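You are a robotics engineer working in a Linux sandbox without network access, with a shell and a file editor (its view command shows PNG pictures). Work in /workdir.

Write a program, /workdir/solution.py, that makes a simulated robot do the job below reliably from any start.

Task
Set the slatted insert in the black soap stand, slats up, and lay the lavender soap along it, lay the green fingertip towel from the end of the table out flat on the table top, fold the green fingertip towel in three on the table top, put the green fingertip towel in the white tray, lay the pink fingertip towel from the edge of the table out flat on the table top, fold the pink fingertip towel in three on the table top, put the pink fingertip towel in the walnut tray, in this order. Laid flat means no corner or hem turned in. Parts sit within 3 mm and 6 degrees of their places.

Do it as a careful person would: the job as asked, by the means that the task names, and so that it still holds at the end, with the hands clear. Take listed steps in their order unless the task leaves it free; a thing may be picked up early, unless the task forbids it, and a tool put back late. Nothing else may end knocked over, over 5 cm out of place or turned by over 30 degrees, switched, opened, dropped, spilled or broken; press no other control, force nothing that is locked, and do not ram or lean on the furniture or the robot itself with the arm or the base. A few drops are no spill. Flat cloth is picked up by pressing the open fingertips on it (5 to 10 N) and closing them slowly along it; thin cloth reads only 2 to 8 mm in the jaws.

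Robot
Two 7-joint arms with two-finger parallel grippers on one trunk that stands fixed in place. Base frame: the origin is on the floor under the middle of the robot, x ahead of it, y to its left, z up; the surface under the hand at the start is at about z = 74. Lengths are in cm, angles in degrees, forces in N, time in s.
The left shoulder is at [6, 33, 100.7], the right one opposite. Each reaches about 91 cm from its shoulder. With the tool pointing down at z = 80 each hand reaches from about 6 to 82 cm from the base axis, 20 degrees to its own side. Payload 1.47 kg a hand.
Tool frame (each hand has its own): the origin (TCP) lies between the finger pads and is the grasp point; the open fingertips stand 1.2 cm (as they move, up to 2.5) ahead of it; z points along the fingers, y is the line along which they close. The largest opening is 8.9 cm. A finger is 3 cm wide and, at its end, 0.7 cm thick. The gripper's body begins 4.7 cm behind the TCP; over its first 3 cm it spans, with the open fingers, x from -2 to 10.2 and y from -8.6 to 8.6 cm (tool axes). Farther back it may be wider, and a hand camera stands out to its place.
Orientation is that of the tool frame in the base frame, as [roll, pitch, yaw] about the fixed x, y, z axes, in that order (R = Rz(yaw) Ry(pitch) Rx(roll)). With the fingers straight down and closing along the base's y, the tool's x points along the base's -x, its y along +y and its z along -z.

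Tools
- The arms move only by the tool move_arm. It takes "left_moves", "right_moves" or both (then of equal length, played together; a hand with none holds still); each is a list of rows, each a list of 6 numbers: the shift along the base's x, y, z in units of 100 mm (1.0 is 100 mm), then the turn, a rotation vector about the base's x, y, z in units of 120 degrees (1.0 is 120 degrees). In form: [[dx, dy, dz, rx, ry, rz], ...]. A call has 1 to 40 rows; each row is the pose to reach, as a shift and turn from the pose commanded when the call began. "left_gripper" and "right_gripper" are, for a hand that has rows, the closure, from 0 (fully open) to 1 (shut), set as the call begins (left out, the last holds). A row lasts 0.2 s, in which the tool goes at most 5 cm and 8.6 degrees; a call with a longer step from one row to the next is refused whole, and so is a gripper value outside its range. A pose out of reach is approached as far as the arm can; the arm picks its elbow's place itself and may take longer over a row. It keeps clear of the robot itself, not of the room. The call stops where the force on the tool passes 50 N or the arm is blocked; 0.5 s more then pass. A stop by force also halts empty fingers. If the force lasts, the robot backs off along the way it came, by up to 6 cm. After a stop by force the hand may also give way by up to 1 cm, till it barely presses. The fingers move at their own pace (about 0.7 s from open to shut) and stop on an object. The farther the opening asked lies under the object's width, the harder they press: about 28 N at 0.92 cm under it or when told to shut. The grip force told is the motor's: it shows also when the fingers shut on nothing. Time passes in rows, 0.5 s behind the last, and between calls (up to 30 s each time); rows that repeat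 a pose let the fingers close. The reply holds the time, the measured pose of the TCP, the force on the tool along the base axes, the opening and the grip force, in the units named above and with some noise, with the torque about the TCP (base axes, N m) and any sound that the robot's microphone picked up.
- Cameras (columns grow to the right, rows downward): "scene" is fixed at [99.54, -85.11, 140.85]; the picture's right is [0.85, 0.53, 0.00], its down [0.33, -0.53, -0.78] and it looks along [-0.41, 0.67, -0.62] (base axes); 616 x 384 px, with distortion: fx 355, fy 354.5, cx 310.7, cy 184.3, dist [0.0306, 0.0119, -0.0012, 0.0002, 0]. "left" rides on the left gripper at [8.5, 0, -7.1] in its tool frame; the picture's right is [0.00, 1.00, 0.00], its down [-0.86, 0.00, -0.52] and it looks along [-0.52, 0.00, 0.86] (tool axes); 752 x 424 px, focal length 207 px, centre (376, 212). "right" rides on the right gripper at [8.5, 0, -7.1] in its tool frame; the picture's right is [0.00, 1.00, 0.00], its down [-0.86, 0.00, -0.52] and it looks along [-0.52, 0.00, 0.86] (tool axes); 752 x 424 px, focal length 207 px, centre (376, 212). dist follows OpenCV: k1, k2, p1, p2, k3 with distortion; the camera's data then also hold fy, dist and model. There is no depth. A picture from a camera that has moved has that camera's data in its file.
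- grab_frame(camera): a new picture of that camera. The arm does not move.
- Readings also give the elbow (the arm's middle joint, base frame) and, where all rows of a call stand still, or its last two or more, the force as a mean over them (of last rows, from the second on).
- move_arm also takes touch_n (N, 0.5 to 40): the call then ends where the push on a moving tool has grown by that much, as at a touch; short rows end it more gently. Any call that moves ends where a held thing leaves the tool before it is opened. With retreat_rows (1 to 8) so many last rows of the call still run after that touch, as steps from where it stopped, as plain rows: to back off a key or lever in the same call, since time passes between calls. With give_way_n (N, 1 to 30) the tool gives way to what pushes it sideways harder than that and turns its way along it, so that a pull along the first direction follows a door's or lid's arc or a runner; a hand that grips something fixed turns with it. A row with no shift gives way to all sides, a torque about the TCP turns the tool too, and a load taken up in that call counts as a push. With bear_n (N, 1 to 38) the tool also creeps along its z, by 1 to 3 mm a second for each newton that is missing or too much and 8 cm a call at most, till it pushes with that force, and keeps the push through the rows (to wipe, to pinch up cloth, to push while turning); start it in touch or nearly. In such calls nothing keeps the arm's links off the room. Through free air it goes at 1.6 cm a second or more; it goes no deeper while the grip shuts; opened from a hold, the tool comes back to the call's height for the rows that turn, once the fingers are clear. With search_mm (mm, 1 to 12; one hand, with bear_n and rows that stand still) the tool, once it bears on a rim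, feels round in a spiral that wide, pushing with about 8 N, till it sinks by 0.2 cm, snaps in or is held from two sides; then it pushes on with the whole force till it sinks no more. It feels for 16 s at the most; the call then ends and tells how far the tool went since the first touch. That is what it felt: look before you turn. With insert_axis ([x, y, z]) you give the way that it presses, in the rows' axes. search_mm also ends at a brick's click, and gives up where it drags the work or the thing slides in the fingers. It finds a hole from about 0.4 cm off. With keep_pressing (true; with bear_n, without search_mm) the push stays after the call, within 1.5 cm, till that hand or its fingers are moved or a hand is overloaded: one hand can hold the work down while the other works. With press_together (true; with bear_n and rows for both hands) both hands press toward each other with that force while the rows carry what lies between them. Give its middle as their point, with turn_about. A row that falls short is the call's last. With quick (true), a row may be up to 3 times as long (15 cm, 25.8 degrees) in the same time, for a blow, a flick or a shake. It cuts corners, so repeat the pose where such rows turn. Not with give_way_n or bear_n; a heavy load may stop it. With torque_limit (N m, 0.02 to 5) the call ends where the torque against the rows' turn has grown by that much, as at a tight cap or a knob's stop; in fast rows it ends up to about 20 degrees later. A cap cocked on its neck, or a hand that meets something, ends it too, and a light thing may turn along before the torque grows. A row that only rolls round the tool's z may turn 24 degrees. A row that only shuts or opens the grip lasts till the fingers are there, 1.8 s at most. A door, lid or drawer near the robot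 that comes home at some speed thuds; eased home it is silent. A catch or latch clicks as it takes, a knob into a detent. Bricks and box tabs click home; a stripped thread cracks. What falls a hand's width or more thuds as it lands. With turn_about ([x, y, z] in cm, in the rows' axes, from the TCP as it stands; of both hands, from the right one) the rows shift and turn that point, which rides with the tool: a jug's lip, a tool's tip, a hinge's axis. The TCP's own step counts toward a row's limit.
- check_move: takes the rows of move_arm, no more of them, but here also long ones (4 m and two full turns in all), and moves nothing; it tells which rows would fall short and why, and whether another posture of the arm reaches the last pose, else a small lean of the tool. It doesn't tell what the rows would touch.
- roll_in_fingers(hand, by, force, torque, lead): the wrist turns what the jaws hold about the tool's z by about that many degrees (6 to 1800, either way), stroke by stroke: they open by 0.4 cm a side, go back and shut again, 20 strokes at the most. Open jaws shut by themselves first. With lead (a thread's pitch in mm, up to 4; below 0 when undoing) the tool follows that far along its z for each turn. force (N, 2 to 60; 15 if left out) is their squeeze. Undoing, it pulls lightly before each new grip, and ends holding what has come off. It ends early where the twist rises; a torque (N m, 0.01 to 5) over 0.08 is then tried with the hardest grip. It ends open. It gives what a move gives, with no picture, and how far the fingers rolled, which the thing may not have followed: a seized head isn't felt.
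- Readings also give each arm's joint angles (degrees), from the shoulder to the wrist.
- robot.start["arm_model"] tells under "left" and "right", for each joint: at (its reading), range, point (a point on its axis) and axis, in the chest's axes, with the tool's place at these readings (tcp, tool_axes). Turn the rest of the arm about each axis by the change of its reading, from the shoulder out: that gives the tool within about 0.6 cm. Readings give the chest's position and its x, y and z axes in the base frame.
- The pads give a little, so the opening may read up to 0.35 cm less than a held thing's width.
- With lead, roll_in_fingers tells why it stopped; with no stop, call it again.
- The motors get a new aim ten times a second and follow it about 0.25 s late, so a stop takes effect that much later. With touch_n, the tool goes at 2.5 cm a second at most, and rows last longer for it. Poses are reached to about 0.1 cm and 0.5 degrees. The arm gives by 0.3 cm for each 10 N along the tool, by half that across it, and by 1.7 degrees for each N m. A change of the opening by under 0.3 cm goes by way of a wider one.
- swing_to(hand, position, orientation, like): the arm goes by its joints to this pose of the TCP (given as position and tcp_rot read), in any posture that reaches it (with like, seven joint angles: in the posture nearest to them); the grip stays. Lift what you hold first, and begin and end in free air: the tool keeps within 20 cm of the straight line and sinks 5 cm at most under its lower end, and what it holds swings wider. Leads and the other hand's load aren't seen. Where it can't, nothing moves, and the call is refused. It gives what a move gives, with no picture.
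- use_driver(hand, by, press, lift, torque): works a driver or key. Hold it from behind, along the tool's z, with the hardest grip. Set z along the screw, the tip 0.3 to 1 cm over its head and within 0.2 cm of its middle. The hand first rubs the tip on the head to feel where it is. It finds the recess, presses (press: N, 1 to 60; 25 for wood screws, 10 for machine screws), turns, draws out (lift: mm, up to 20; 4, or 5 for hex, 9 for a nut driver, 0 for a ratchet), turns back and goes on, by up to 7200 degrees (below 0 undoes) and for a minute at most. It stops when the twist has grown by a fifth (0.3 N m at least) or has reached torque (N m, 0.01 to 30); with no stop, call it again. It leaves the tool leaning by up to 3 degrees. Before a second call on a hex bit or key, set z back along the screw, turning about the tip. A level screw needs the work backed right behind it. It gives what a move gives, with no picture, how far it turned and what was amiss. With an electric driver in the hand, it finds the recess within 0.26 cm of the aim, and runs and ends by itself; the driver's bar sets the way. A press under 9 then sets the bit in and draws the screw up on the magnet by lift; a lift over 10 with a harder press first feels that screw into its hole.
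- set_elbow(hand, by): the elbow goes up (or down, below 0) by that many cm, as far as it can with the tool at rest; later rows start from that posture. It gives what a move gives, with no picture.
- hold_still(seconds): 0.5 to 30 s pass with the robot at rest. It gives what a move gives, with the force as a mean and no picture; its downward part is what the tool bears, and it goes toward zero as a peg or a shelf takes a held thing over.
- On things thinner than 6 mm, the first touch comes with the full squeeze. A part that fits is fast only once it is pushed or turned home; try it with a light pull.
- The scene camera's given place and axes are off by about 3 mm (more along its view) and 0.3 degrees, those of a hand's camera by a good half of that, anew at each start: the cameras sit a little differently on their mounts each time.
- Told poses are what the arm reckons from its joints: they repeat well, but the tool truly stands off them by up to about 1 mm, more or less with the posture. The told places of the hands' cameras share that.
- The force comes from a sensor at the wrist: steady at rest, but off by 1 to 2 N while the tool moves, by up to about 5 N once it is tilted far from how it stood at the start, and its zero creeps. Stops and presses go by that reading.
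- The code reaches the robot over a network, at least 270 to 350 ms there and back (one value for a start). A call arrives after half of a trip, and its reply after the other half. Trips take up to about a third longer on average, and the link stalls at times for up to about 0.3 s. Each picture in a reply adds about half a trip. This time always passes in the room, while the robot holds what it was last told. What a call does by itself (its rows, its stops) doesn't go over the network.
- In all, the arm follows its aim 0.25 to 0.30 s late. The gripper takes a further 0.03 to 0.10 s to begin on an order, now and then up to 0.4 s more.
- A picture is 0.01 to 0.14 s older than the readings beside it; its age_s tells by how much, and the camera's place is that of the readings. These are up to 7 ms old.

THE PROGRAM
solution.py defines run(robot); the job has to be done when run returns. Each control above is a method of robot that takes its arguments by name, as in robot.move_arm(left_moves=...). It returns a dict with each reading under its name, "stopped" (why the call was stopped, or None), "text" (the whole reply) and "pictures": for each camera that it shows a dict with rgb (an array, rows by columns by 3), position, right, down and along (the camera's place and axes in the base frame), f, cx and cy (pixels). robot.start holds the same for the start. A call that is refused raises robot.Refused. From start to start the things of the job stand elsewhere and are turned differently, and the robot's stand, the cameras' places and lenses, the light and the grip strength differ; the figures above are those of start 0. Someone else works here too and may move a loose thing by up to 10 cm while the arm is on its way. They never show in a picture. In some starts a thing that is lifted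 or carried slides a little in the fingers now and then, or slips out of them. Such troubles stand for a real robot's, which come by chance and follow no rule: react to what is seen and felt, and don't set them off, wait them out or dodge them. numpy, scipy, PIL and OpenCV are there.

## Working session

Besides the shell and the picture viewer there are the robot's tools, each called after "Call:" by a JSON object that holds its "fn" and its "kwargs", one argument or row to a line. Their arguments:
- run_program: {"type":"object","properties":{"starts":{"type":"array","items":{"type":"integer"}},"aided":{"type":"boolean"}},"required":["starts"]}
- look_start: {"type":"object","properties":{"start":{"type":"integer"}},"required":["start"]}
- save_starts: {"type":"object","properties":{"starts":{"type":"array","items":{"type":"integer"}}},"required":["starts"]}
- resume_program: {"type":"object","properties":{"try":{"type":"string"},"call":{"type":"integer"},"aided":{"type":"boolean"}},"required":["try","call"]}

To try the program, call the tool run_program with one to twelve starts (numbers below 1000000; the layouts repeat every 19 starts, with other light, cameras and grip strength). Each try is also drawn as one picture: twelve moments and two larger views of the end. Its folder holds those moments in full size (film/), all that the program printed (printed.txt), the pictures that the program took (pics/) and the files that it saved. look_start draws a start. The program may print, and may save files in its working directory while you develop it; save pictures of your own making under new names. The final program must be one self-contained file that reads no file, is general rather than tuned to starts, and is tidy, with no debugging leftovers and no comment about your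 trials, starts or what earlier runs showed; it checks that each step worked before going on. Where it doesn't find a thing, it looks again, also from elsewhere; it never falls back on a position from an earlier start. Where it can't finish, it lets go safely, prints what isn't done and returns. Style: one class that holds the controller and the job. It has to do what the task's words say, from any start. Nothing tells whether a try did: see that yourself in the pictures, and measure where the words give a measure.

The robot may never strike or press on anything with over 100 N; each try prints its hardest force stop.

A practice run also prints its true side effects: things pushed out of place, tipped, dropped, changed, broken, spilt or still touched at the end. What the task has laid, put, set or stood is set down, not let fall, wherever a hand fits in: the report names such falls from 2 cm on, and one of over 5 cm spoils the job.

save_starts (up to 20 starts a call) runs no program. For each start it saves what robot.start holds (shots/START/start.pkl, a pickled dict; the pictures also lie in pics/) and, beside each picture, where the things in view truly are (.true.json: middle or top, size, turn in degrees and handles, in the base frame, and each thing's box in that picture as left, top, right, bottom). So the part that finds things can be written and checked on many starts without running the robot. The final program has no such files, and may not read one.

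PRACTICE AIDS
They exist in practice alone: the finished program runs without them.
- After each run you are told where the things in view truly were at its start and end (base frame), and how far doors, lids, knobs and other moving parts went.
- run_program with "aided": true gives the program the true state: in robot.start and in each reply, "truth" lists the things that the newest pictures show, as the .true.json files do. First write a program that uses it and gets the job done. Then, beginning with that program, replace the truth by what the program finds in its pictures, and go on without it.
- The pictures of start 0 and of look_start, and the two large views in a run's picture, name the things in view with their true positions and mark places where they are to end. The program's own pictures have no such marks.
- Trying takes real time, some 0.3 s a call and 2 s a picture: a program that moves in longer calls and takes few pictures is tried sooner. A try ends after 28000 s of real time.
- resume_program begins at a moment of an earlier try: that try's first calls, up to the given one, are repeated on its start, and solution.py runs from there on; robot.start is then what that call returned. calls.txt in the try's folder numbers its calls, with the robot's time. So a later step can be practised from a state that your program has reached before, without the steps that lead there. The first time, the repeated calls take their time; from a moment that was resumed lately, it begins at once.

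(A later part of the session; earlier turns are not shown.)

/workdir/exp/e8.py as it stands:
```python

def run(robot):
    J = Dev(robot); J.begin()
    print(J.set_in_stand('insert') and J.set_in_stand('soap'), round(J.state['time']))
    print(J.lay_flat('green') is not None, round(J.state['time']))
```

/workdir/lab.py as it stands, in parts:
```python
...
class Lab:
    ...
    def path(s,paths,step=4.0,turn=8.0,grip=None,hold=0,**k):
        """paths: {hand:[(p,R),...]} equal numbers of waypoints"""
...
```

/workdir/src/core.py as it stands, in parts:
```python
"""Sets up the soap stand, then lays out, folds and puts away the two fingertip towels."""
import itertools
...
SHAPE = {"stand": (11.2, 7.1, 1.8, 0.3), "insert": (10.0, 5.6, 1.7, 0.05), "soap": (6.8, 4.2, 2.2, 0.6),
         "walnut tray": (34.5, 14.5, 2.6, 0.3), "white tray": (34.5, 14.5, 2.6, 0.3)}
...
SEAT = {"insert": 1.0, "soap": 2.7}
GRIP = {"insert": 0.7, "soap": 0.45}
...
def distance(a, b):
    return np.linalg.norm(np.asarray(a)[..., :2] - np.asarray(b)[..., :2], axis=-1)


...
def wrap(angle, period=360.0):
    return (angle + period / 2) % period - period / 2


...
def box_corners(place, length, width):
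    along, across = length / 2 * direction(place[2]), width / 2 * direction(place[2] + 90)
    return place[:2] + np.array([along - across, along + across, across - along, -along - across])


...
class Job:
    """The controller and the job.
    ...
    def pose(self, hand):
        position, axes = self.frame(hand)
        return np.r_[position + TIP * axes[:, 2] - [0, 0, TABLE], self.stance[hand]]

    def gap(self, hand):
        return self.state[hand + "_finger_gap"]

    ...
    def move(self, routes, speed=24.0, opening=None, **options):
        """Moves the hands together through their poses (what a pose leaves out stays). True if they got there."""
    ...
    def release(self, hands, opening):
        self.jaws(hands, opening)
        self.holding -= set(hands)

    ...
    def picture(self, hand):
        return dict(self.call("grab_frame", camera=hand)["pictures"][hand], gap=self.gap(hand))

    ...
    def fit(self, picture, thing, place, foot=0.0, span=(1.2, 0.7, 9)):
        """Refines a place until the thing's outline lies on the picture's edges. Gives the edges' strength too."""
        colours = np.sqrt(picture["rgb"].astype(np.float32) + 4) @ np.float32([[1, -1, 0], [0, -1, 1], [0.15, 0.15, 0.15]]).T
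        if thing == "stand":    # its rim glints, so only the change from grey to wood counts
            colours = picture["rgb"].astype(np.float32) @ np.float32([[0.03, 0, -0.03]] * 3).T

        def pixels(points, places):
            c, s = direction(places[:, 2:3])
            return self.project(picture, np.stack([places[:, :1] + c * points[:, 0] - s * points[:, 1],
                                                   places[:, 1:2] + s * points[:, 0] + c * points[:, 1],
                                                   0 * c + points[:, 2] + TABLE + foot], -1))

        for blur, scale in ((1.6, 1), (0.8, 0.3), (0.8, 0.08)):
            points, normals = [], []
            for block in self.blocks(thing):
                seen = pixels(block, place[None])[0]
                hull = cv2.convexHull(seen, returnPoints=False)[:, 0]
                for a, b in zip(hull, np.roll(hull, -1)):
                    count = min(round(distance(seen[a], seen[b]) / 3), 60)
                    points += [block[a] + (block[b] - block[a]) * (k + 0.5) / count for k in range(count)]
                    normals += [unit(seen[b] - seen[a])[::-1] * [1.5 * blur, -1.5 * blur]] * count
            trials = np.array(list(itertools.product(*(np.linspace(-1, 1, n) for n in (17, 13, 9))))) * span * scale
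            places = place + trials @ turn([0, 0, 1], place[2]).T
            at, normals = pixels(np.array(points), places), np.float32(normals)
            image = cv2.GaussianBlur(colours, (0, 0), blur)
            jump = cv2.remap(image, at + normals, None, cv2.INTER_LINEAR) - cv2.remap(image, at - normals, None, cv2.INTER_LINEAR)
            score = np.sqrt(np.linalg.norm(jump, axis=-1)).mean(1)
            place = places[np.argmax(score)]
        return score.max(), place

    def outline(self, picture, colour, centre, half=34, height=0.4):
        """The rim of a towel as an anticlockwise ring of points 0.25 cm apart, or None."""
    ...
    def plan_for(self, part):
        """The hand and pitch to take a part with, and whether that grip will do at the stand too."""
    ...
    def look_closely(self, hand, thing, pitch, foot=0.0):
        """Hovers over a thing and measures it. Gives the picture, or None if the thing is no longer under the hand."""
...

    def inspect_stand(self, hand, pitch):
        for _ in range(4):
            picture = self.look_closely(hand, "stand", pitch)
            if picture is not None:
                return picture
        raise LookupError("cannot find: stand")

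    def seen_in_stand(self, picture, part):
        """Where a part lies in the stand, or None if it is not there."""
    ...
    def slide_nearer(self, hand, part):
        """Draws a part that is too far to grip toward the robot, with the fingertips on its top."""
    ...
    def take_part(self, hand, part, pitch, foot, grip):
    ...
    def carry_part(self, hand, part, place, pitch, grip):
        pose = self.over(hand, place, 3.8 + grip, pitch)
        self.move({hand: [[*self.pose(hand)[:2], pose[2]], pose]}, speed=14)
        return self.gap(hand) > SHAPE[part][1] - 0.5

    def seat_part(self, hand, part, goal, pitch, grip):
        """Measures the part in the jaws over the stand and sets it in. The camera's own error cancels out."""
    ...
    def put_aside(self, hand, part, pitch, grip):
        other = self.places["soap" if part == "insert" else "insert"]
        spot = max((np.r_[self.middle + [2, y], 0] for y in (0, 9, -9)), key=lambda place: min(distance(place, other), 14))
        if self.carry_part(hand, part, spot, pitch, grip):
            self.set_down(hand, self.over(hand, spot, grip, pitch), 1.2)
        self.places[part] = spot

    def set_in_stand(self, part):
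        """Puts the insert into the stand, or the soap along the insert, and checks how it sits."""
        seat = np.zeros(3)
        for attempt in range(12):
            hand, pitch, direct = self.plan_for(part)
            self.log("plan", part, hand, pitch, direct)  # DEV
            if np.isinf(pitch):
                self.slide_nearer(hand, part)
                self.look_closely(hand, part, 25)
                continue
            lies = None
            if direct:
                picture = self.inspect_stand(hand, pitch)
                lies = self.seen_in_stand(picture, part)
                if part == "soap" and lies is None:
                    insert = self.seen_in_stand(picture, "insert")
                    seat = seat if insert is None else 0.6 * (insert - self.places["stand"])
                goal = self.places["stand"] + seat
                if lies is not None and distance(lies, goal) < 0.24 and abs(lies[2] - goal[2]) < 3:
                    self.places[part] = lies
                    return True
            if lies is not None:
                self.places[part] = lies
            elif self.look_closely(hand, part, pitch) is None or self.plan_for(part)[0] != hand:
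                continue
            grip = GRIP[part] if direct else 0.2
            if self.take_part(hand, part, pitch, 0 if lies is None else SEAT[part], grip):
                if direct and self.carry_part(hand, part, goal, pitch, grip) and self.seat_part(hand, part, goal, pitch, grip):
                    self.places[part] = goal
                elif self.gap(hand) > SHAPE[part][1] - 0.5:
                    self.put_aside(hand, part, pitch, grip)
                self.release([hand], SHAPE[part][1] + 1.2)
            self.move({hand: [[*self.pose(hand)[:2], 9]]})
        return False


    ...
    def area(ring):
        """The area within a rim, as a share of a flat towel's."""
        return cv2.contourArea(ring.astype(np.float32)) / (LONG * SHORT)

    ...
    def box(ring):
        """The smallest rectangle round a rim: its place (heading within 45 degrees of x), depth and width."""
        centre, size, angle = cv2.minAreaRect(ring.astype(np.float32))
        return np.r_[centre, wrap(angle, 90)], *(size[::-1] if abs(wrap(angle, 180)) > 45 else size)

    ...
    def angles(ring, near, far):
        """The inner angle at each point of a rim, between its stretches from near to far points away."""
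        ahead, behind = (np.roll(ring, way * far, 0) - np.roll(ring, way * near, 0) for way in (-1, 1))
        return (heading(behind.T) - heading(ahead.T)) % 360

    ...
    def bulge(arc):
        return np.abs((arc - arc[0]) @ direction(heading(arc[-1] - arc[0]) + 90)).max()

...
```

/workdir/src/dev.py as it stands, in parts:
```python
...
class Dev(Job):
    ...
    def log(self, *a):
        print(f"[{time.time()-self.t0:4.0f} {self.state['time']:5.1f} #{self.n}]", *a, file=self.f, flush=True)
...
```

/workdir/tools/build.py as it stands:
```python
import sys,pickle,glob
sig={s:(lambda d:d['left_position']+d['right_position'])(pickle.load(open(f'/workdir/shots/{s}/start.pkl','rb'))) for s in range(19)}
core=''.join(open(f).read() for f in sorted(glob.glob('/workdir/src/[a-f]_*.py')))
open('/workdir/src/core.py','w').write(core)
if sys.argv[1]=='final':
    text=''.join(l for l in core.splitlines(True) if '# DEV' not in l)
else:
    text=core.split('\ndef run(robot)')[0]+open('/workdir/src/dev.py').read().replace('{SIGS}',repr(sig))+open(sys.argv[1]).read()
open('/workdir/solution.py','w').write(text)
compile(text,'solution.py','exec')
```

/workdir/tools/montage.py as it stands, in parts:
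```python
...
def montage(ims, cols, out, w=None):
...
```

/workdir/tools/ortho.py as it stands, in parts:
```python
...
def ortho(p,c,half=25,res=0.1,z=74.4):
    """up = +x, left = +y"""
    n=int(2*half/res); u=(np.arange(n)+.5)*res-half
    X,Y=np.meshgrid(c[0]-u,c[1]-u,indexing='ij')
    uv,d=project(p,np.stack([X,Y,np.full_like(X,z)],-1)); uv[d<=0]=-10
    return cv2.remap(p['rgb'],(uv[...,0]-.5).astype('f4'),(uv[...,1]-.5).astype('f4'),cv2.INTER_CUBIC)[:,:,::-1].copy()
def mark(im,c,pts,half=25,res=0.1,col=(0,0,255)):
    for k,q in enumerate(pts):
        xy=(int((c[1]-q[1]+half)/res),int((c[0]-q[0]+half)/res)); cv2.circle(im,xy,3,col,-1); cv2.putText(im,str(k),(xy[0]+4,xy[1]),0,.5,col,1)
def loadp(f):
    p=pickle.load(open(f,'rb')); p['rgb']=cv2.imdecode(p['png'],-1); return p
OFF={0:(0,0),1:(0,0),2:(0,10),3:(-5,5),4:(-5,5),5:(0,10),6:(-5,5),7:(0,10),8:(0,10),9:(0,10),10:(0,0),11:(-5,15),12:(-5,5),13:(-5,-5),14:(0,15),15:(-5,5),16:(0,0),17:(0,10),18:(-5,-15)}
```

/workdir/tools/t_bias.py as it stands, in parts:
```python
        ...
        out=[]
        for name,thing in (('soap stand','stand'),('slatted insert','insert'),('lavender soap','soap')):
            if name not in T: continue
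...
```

View /workdir/view/a.png

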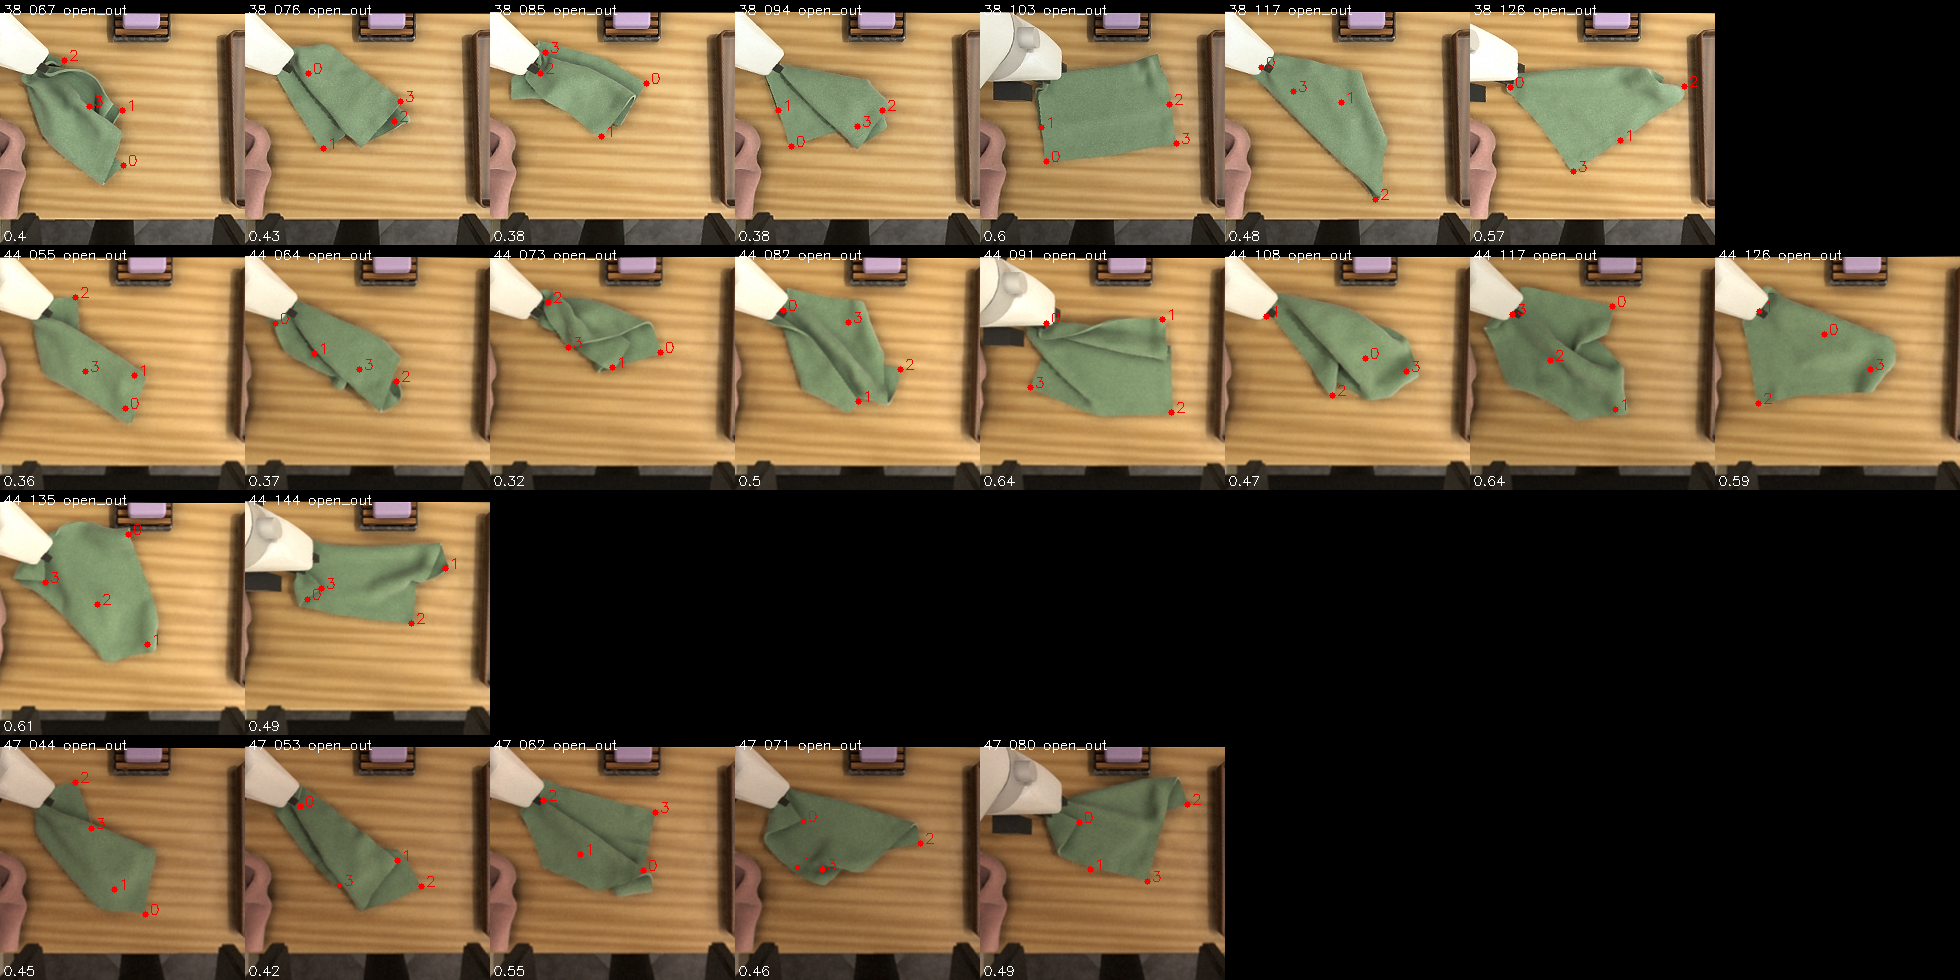

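```bash
cd /workdir; cat > /tmp/v.py <<'E'
import sys,glob,re; sys.path.insert(0,'tools')
from ortho import *; from montage import montage
ims=[]
for f in sys.argv[1:]:
    r,s,n=f.split(':'); f=glob.glob(f'runs/{r}_start{s}/p{int(n):03d}*')[0]; p=loadp(f); c=p['middle']
    im=ortho(p,c,19,0.08); g=im.astype('f4'); im=np.clip((g-g.mean((0,1)))*2.2+130,0,255).astype('u1')
    for t in p['truth']:
        if 'towel' in t['name'] and np.linalg.norm(np.array(t['centre'][:2])-c)<20: mark(im,c,t['own_corners'],19,0.08); print(f,t['own_corners'],t['top_z'],t['lies_open'])
    ims.append(im)
montage(ims,4,'view/a.png')
E
cp /tmp/v.py tools/v3.py; python3 tools/v3.py 010:45:169 010:45:180 010:45:213 010:45:235 010:47:123 010:47:189 010:43:236 010:43:280; grep -E "stopped in.*(left|right).*|approached" runs/010_start4[012]/log.txt | grep -v TOUCH | cut -c1-330 | head -5
```

```text
runs/010_start45/p169_right.pkl [[32.7, -9.8, 74.3], [32.6, 19.7, 74.3], [55.6, 19.2, 74.3], [56.3, -9.8, 74.3]] 76.7 0.91
runs/010_start45/p180_right.pkl [[32.5, -10.0, 74.3], [29.4, 18.4, 74.3], [55.7, 19.1, 74.3], [55.5, -10.5, 74.4]] 76.8 0.91
runs/010_start45/p213_right.pkl [[32.0, -10.6, 74.4], [31.7, 19.2, 74.5], [58.5, 18.9, 74.3], [58.6, -9.5, 74.4]] 76.7 0.97
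runs/010_start45/p235_right.pkl [[31.7, -10.2, 74.4], [31.8, 19.6, 74.5], [58.0, 19.3, 74.3], [58.0, -10.0, 74.3]] 74.9 1.0
runs/010_start47/p123_right.pkl [[33.0, -11.5, 74.4], [33.2, 18.1, 74.3], [58.5, 17.4, 74.3], [55.9, -11.2, 74.3]] 76.9 0.91
runs/010_start47/p189_right.pkl [[32.1, -11.4, 74.3], [32.2, 18.5, 74.3], [58.6, 17.8, 74.3], [58.7, -10.6, 74.3]] 76.7 0.96
runs/010_start43/p236_right.pkl [[29.9, -7.3, 74.7], [59.5, -8.2, 74.6], [60.1, 18.0, 74.3], [31.5, 19.4, 74.4]] 74.9 0.99
runs/010_start43/p280_right.pkl [[30.0, -7.3, 74.7], [59.7, -8.1, 74.5], [60.2, 18.2, 74.3], [31.7, 19.4, 74.3]] 74.9 0.99
runs/010_start40/log.txt:[ 580 283.4 #113] mv travel<pinch 26 L[55.7, -7.5, 10.0] F[0.4, -0.3, -0.1] g3.52 R[31.6, -5.3, 10.3] F[0.2, -0.5, -0.1] g3.46 right hand out of reach, approached as far as the arm can: row 24 (row 24: the arm would meet the robot's body; short by 0.5 cm and 4.0 degrees)
runs/010_start40/log.txt:[ 581 284.6 #114] mv pinch<lay_by_hem 22 L[55.6, -7.4, 9.5] F[0.2, -0.3, 0.1] g3.52 R[31.5, -5.2, 10.3] F[0.1, -0.5, 0.2] g3.46 right hand out of reach, approached as far as the arm can: row 1 (row 1: the arm would meet the robot's body; short by 0.5 cm and 4.0 degrees)
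runs/010_start40/log.txt:[ 584 289.3 #117] mv let_go<lay_flat 2 L[55.6, -7.5, 5.5] F[0.1, -0.1, -0.6] g0.0 R[31.5, -5.2, 8.7] F[0.1, -0.4, 0.2] g0.0 right hand out of reach, approached as far as the arm can: row 1 (row 1: the arm would meet the robot's body; short by 2.6 cm and 4.0 degrees)
runs/010_start40/log.txt:[ 587 292.8 #119] mv travel<survey 25 L[55.7, -7.5, 10.0] F[0.0, -0.1, -0.2] g8.9 R[31.5, -5.2, 8.7] F[0.2, -0.2, 0.3] g8.9 right hand out of reach, approached as far as the arm can: row 1 (row 1: the arm would meet the robot's body; short by 1.3 cm and 4.0 degrees)
runs/010_start40/log.txt:[ 590 294.5 #121] mv travel<pinch 26 L[55.7, -7.4, 10.1] F[0.1, -0.1, -0.3] g4.45 R[31.5, -5.2, 8.7] F[0.2, -0.2, 0.2] g4.51 right hand out of reach, approached as far as the arm can: row 1 (row 1: the arm would meet the robot's body; short by 1.3 cm and 4.0 degrees)
```

View /workdir/view/a.png

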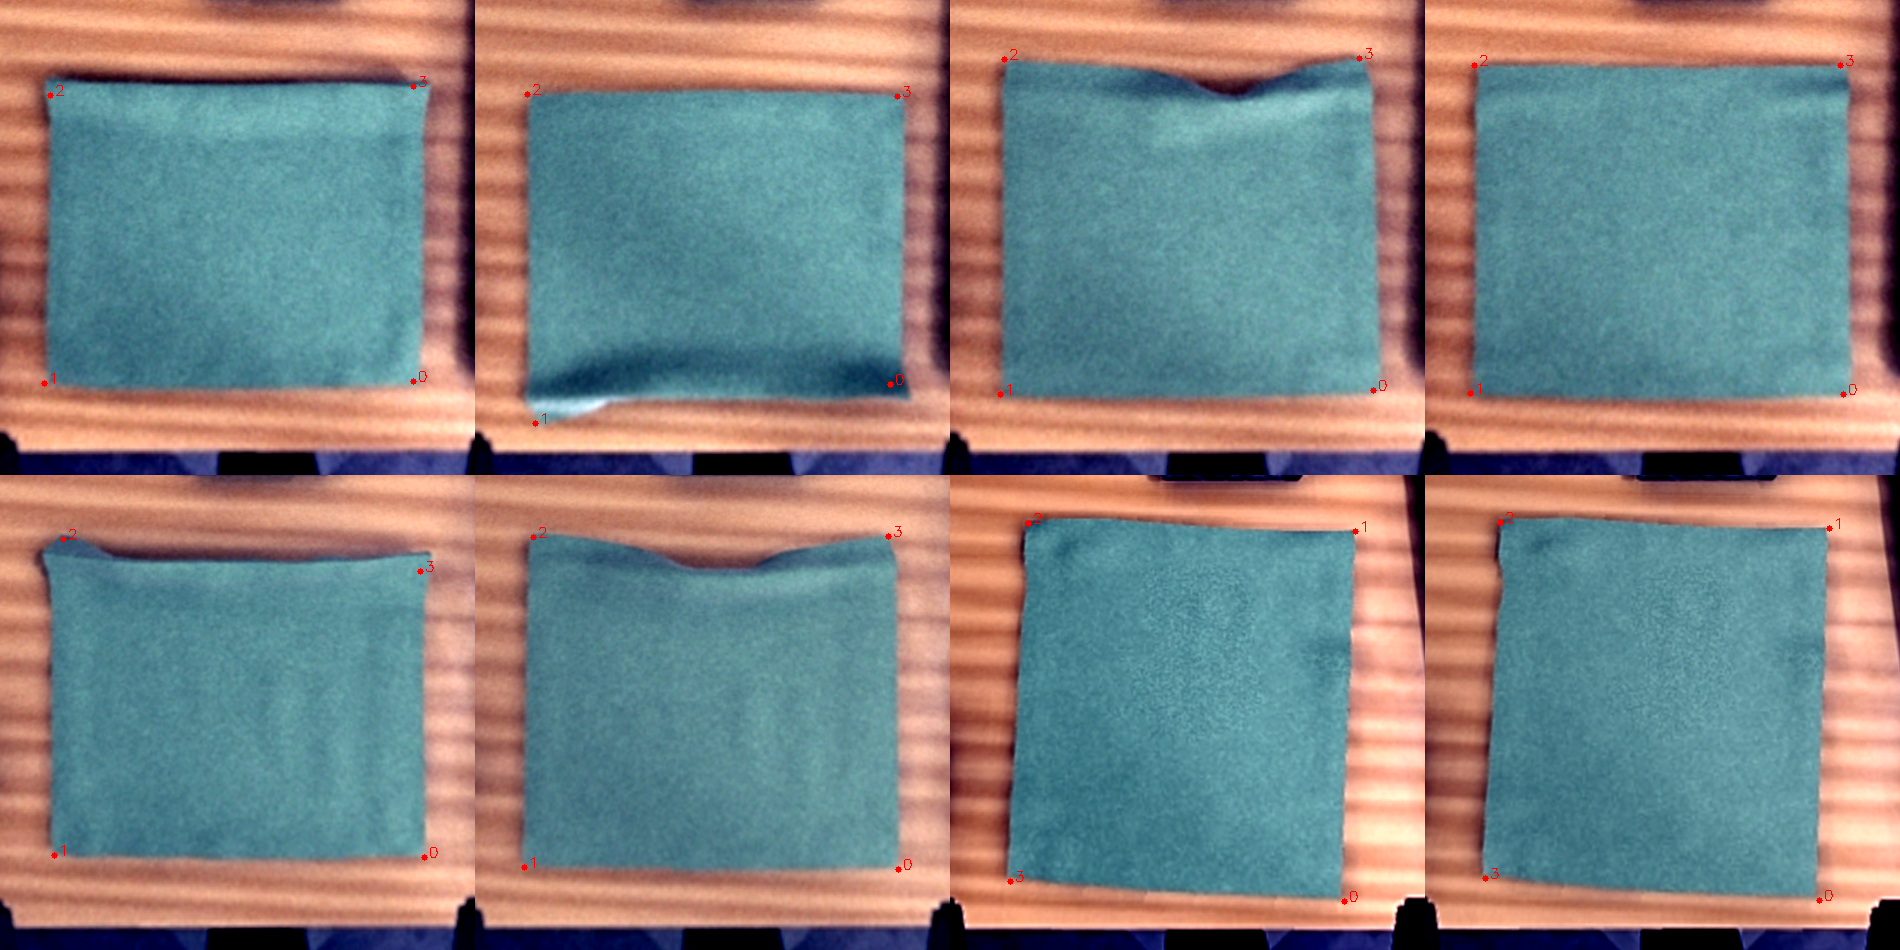

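```bash
cd /workdir; f(){ grep -E "\] (plan|close|rough|held|rest|in stand|look )|left the tool" runs/010_start$1/log.txt | sed -E 's/^\[[^#]*#([0-9]+)\]/\1/' | tail -n +8 | cut -c1-110 | head -$2; }; f 39 32; echo; f 41 22; echo;  f 44 30 | tail -9
```

```text
5 plan insert right 0 True
7 close stand 1.02 [ 67.17  -8.27 -90.  ] [ 67.25  -8.25 -90.  ]
7 in stand insert 0.58 [-0.65  0.26  0.  ]
9 close insert 0.92 [ 58.22 -18.26 -84.33] [ 58.25 -18.   -85.  ]
9 rough insert 0.97 [ 58.25 -18.25 -85.  ]
14 held 0.97 [0.11 0.18 0.33]
16 rest 7.463119206407853e-06
18 plan insert right 0 True
20 close stand 1.0 [ 67.18  -8.14 -90.  ] [ 67.17  -8.27 -90.  ]
20 in stand insert 1.25 [-0.03 -0.06  0.  ]
20 plan soap left 2 False
22 close soap 1.35 [ 72.35  10.09 -74.33] [ 72.5   10.25 -75.  ]
22 rough soap 0.96 [ 72.25  10.   -75.  ]
30 plan soap right 0 True
32 close stand 1.0 [ 67.17  -8.21 -90.  ] [ 67.18  -8.14 -90.  ]
32 in stand insert 1.25 [-0.02 -0.07 -0.18]
34 close soap 1.24 [46.71 -5.4   0.  ] [46.5  -5.46  0.  ]
34 rough soap 0.98 [46.5  -5.46  0.  ]
39 held 0.97 [ 0.09  0.24 -0.12]
41 rest 3.7315624350497956e-06
43 plan soap right 0 True
45 close stand 1.0 [ 67.16  -8.57 -90.  ] [ 67.17  -8.21 -90.  ]
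45 in stand soap 1.17 [ 0.07  0.33 -0.18]
50 held 0.95 [ 0.11 -0.09 -0.45]
52 rest 0.030007463119195776
54 plan soap right 0 True
56 close stand 1.08 [ 67.17  -9.16 -89.82] [ 67.16  -8.57 -90.  ]
56 in stand soap 1.15 [ 0.02  0.55 -0.36]
61 held 0.95 [0.19 0.09 0.09]
63 rest 0.02000746311920487
65 plan soap right 0 True
67 close stand 1.0 [ 67.17  -9.2  -90.  ] [ 67.17  -9.16 -89.82]

5 plan insert left 16 False
7 close insert 1.14 [79.51 11.4  10.  ] [79. 11. 10.]
7 rough insert 1.88 [80.25 11.5  10.  ]
15 plan insert right 0 True
17 close stand 1.01 [ 61.87  -3.6  -90.  ] [ 62.25  -3.75 -90.  ]
17 in stand insert 0.52 [-0.66  0.32  0.  ]
19 close insert 1.09 [41.14 -0.77  0.18] [41.5  -0.87  0.  ]
19 rough insert 1.78 [42.   -0.87  0.  ]
24 held 0.88 [-0.1   0.16 -0.33]
26 rest -0.02999253688079473
28 plan insert right 0 True
30 close stand 0.93 [ 61.78  -4.63 -88.69] [ 61.87  -3.6  -90.  ]
30 in stand insert 1.21 [ 0.06  1.01 -1.58]
35 held 0.86 [-0.11 -0.05  0.33]
37 rest 9.701991314448044e-05
39 plan insert right 0 True
41 close stand 0.91 [ 61.79  -3.49 -90.9 ] [ 61.78  -4.63 -88.69]
41 in stand insert 1.12 [ 0.03 -1.11  2.07]
46 held 1.0 [-0.18  0.03  0.12]
48 rest 0.9000074631191979
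53 plan insert right 0 True
55 close stand 1.09 [ 61.69  -3.63 -89.32] [ 61.79  -3.49 -90.9 ]

33 close stand 0.94 [ 61.96  -4.8  -87.66] [ 62.07  -3.67 -90.18]
33 in stand insert 1.18 [ 0.16  1.   -2.61]
35 close soap 1.21 [ 60.05 -16.12  -1.22] [ 60.5 -16.    0. ]
35 rough soap 0.97 [ 60.   -16.25   0.  ]
40 held 0.81 [ 0.02  0.12 -0.45]
42 rest -0.059999999999996945
44 plan soap right 0 True
46 close stand 1.22 [ 62.12  -4.55 -90.09] [ 61.96  -4.8  -87.66]
46 in stand soap 1.07 [0.01 0.46 0.63]
```

```bash
cd /workdir; python3 - <<'E'
s=open('src/b_eye.py').read()
s=s.replace('''        colours = np.sqrt(picture["rgb"].astype(np.float32) + 4) @ np.float32([[1, -1, 0], [0, -1, 1], [0.15, 0.15, 0.15]]).T
        if thing == "stand":    # its rim glints, so only the change from grey to wood counts
            colours = picture["rgb"].astype(np.float32) @ np.float32([[0.03, 0, -0.03]] * 3).T
''','''        rgb = picture["rgb"].astype(np.float32)
        colours = np.sqrt(rgb + 4) @ np.float32([[1, -1, 0], [0, -1, 1], [0.15, 0.15, 0.15]]).T
        if thing == "stand":    # its rim glints, so only the step from grey inside to wood outside counts
            colours = 0.05 * (rgb[..., 0] - rgb[..., 2])
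''')
s=s.replace('''            score = np.sqrt(np.linalg.norm(jump, axis=-1)).mean(1)
''','''            score = np.sqrt(np.maximum(jump, 0) if thing == "stand" else np.linalg.norm(jump, axis=-1)).mean(1)
''')
open('src/b_eye.py','w').write(s)
E
python3 tools/build.py exp/e8.py; cat > /tmp/v.py <<'E'
import sys,glob,re; sys.path.insert(0,'tools'); sys.path.insert(0,'src')
from ortho import loadp,OFF
from core import *
np.set_printoptions(precision=2,suppress=True,linewidth=190,legacy='1.25')
J=Job.__new__(Job); rng=np.random.default_rng(0)
for d in sorted(glob.glob('runs/010*')):
    n=0; out=[]
    for f in sorted(glob.glob(d+'/p*.pkl'))[2:]:
        p=loadp(f)
        if 'inspect_stand' not in p['who']: continue
        T={t['name']:t for t in p['truth']}; row=f[-9:-8]
        for name,thing in (('soap stand','stand'),('slatted insert','insert'),('lavender soap','soap')):
            if name in T and distance(T[name]['centre'],T['soap stand']['centre'])<2:
                t=T[name]; place=np.r_[t['centre'][:2],-90+wrap(t['yaw']+90,180)]
                s,q=J.fit(p,thing,place+rng.uniform(-.3,.3,3),SEAT.get(thing,0)); e=q-place
                row+=f" {s:.1f}({e[0]:.2f},{e[1]:.2f})"
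        out.append(row.replace('0.','.')); n+=1
        if n>=4: break
    print(d[-2:],' |'.join(out))
E
python3 /tmp/v.py
```

```text
38 r 1.3(-.09,.02) |r 1.2(-.11,.04) |r 1.3(-.09,.03) |r 1.2(-.10,.04) 1.3(-.12,.01)
39 r 1.0(.16,.23) |r 1.0(.17,.35) 1.3(.15,.30) |r 1.0(.17,.29) 1.2(.15,.25) |r 1.0(.16,-.07) .7(-.13,.24) 1.2(.12,.27)
40 _ 1.2(.03,-.21) |_ 1.1(.03,-.21) 1.4(.03,-.16) |r 1.0(.04,.29) 1.3(.03,.20) |_ 1.2(.04,-.21) .7(-.31,-.25) 1.4(-.00,-.19)
41 r 1.0(-.14,-.10) |r 1.0(-.15,-.14) 1.2(-.15,-.21) |r .9(-.15,-.08) 1.1(-.08,-.10) |r 1.1(-.10,-.14)
42 _ 1.4(.08,-.24) |r 1.1(.13,-.44) 1.2(.10,-.35) |r 1.1(.15,-.38) 1.2(.11,-.31) |r 1.1(.13,-.48) .7(.40,-.28) 1.2(.15,-.24)
43 _ 1.4(.10,-.04) |_ 1.2(.12,-.06) 1.4(.12,-.17) |_ 1.3(.09,-.07) 1.4(.10,-.20) |_ 1.3(.10,-.02) .7(-.23,-.31) 1.5(.13,-.15)
44 _ 1.3(.03,-.05) |_ 1.3(.03,-.02) |_ 1.3(.04,-.03) |r 1.0(.10,-.18) 1.2(.12,-.18)
45 _ 1.0(.07,.06) |_ .9(.07,-.01) 1.2(.00,-.02) |_ 1.0(.07,-.05) |_ 1.0(.08,-.03) 1.3(.11,.06)
46 _ 1.3(-.12,.03) |_ 1.3(-.14,.04) 1.4(-.13,.05) |_ 1.2(-.12,.02) 1.4(-.11,.02) |_ 1.2(-.15,.04) 1.4(-.14,.05)
47 _ 1.2(.02,-.22) |_ 1.2(.03,-.22) 1.4(.06,-.30) |r 1.0(-.06,.08) 1.2(-.02,.03) |_ 1.3(.04,-.20) .7(-.20,-.40) 1.5(.06,-.19)
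```

```bash
cd /workdir; python3 - <<'E'
s=open('src/c_parts.py').read()
a=s.index('    def set_in_stand')
s=s[:a]+'''    def set_in_stand(self, part):
        """Puts the insert into the stand, or the soap along the insert, and checks how it sits."""
        goal, placed = None, False
        for _ in range(12):
            if not placed:
                hand, pitch, direct = self.plan_for(part)
            self.log("plan", part, hand, pitch, direct)  # DEV
            if np.isinf(pitch):
                self.slide_nearer(hand, part)
                self.look_closely(hand, part, 25)
                continue
            lies = None
            if direct:
                picture = self.inspect_stand(hand, pitch)
                lies, stand = self.seen_in_stand(picture, part), self.places["stand"]
                if not placed or lies is None or distance(goal, stand) > 0.7:
                    insert = self.seen_in_stand(picture, "insert") if part == "soap" and lies is None else None
                    goal = stand if insert is None else 0.3 * stand + 0.7 * insert
            placed = False
            if lies is not None:
                self.places[part] = lies
                if distance(lies, goal) < 0.22 and abs(lies[2] - goal[2]) < 3:
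                    return True
            elif self.look_closely(hand, part, pitch) is None or self.plan_for(part)[0] != hand:
                continue
            grip = GRIP[part] if direct else 0.2
            if self.take_part(hand, part, pitch, 0 if lies is None else SEAT[part], grip):
                if direct and self.carry_part(hand, part, goal, pitch, grip) and self.seat_part(hand, part, goal, pitch, grip):
                    self.places[part], placed = goal, True
                elif self.gap(hand) > SHAPE[part][1] - 0.5:
                    self.put_aside(hand, part, pitch, grip)
                self.release([hand], SHAPE[part][1] + 1.2)
            self.move({hand: [[*self.pose(hand)[:2], 9]]})
        return False
'''
open('src/c_parts.py','w').write(s)
E
cat > /tmp/v.py <<'E'
import sys,glob,re; sys.path.insert(0,'tools'); sys.path.insert(0,'src')
from ortho import loadp,OFF
from core import *
np.set_printoptions(precision=1,suppress=True,linewidth=190,legacy='1.25')
J=Job.__new__(Job); out=[]
for d in sorted(glob.glob('runs/010*')):
    for f in sorted(glob.glob(d+'/p*right.pkl'))[2:]:
        p=loadp(f)
        if p['who'][:2]!=['survey','lay_flat']: continue
        t=[t for t in p['truth'] if 'towel' in t['name'] and distance(t['centre'],p['middle'])<10]
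        if not t or t[0]['lies_open']<.9: continue
        t=t[0]; J.bounds=p['bounds']; J.places=p['places']; ring=J.outline(p,'green',p['middle'])
        place,*sides=J.box(ring); k=[int(np.argmin(distance(ring,c))) for c in box_corners(place,*sides)]
        L=[distance(ring[a],ring[b]) for a,b in zip(k,np.roll(k,-1))]; B=[J.bulge(np.roll(ring,-a,0)[:(b-a)%len(ring)+1]) for a,b in zip(k,np.roll(k,-1))]
        if L[0]>L[1]: L=np.roll(L,1)
        out.append((t['lies_open'],t['top_z'],f[14:16]+f[17:21],np.array(L)-[27,30,27,30],round(max(B),1),round(J.area(ring),2),round(J.angles(ring,2,16)[k].max())))
for o in sorted(out,key=lambda o:(-o[0],o[1]))[::1]:
    if o[0]>=.94: print(*o)
E
python3 /tmp/v.py
```

```text
1.0 74.8 41p235 [-0.6 -0.5 -0.6 -0.6] 0.5 0.99 95
1.0 74.8 41p243 [ -7.4  -0.6 -14.3  -2.3] 9.0 0.48 92
1.0 74.8 41p250 [ -1.5   0.  -13.3  -0. ] 10.6 0.64 94
1.0 74.8 41p258 [-10.4  -2.4 -14.3  -2.1] 6.8 0.43 94
1.0 74.8 41p265 [-10.3  -2.2 -14.5  -2. ] 6.9 0.43 93
1.0 74.8 41p272 [ -5.8   0.1 -13.9  -2.4] 9.5 0.52 110
1.0 74.8 41p279 [ -1.3  -0.1 -13.   -0.4] 10.5 0.64 93
1.0 74.8 43p214 [-0.9 -1.1 -0.9 -0.9] 0.5 0.96 96
1.0 74.8 44p176 [-1.  -0.4 -1.  -1. ] 0.6 0.98 93
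1.0 74.8 46p263 [-1.  -1.3 -0.9 -0.7] 0.6 0.96 91
1.0 74.9 38p136 [-0.6 -0.7 -1.4 -0.5] 0.7 0.98 102
1.0 74.9 43p269 [-0.8 -1.2 -1.3 -1.3] 0.5 0.95 94
1.0 74.9 45p235 [-1.4 -0.8 -1.2 -0.7] 0.6 0.97 94
1.0 75.0 38p147 [-1.  -1.  -1.2 -0.6] 0.5 0.97 96
1.0 75.0 40p112 [-0.6 -1.2 -0.9 -1. ] 0.5 0.98 95
1.0 75.0 40p120 [ -4.1  -4.1 -10.   -3.5] 12.2 0.48 91
1.0 75.0 42p228 [-1.2 -1.7 -1.  -1. ] 0.5 0.95 95
1.0 75.0 43p225 [-0.8 -1.  -1.4 -1. ] 0.5 0.96 96
1.0 75.0 43p247 [-0.8 -1.2 -1.2 -1. ] 0.4 0.96 93
1.0 75.0 47p112 [-0.7 -1.4 -1.  -1. ] 0.5 0.97 93
1.0 75.2 39p133 [-0.6 -0.5 -0.6 -0.4] 0.4 0.99 91
1.0 75.2 42p101 [-0.9 -0.9 -0.7 -0.8] 0.4 0.96 92
1.0 75.2 42p109 [ -0.7   0.1 -12.9   1.6] 10.3 0.65 91
1.0 75.2 42p217 [-0.9 -1.4 -1.5 -1. ] 0.6 0.95 96
1.0 75.3 42p173 [-0.9 -1.2 -1.6 -1.3] 0.7 0.96 104
1.0 75.3 42p184 [-1.2 -1.3 -0.9 -1. ] 0.5 0.96 94
0.99 74.9 42p206 [-1.1 -1.1 -0.8 -1.2] 0.5 0.96 92
0.99 74.9 43p236 [-1.2 -1.8 -1.1 -1. ] 0.6 0.94 96
0.99 74.9 43p280 [-1.2 -1.8 -1.  -1.2] 0.6 0.94 97
0.99 75.0 43p258 [-1.3 -1.9 -0.9 -1.2] 0.6 0.94 94
0.99 75.3 45p158 [-1.4 -0.6 -1.5 -2.3] 1.1 0.96 107
0.98 74.9 46p241 [-1.1 -1.9 -1.5 -1.7] 0.6 0.94 96
0.98 75.0 46p252 [-1.2 -1.1 -1.1 -1.3] 0.6 0.96 96
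0.98 75.7 46p233 [-0.9 -1.2 -2.1 -1.8] 1.0 0.95 101
0.97 75.0 42p195 [-1.1 -1.1 -1.4 -2.2] 0.6 0.93 94
0.97 75.9 39p122 [-0.6 -0.4 -5.9 -1.4] 0.8 0.89 107
0.97 76.7 45p213 [-1.4 -1.3 -0.7 -0.7] 2.3 0.95 98
0.96 76.6 42p090 [-0.9 -2.7 -2.1 -3.3] 1.8 0.91 104
0.96 76.7 47p189 [-1.3 -1.5 -0.9 -0.7] 2.4 0.93 96
0.95 76.8 45p202 [-1.1 -0.6 -0.7 -1.8] 2.2 0.93 94
0.94 76.4 44p154 [-1.7 -0.6 -3.3 -5.3] 3.0 0.9 133
0.94 76.7 47p145 [-3.4 -0.7 -0.9 -0.9] 1.3 0.91 99
0.94 76.9 47p178 [-1.5 -0.6 -2.5 -0.7] 1.3 0.91 93
```

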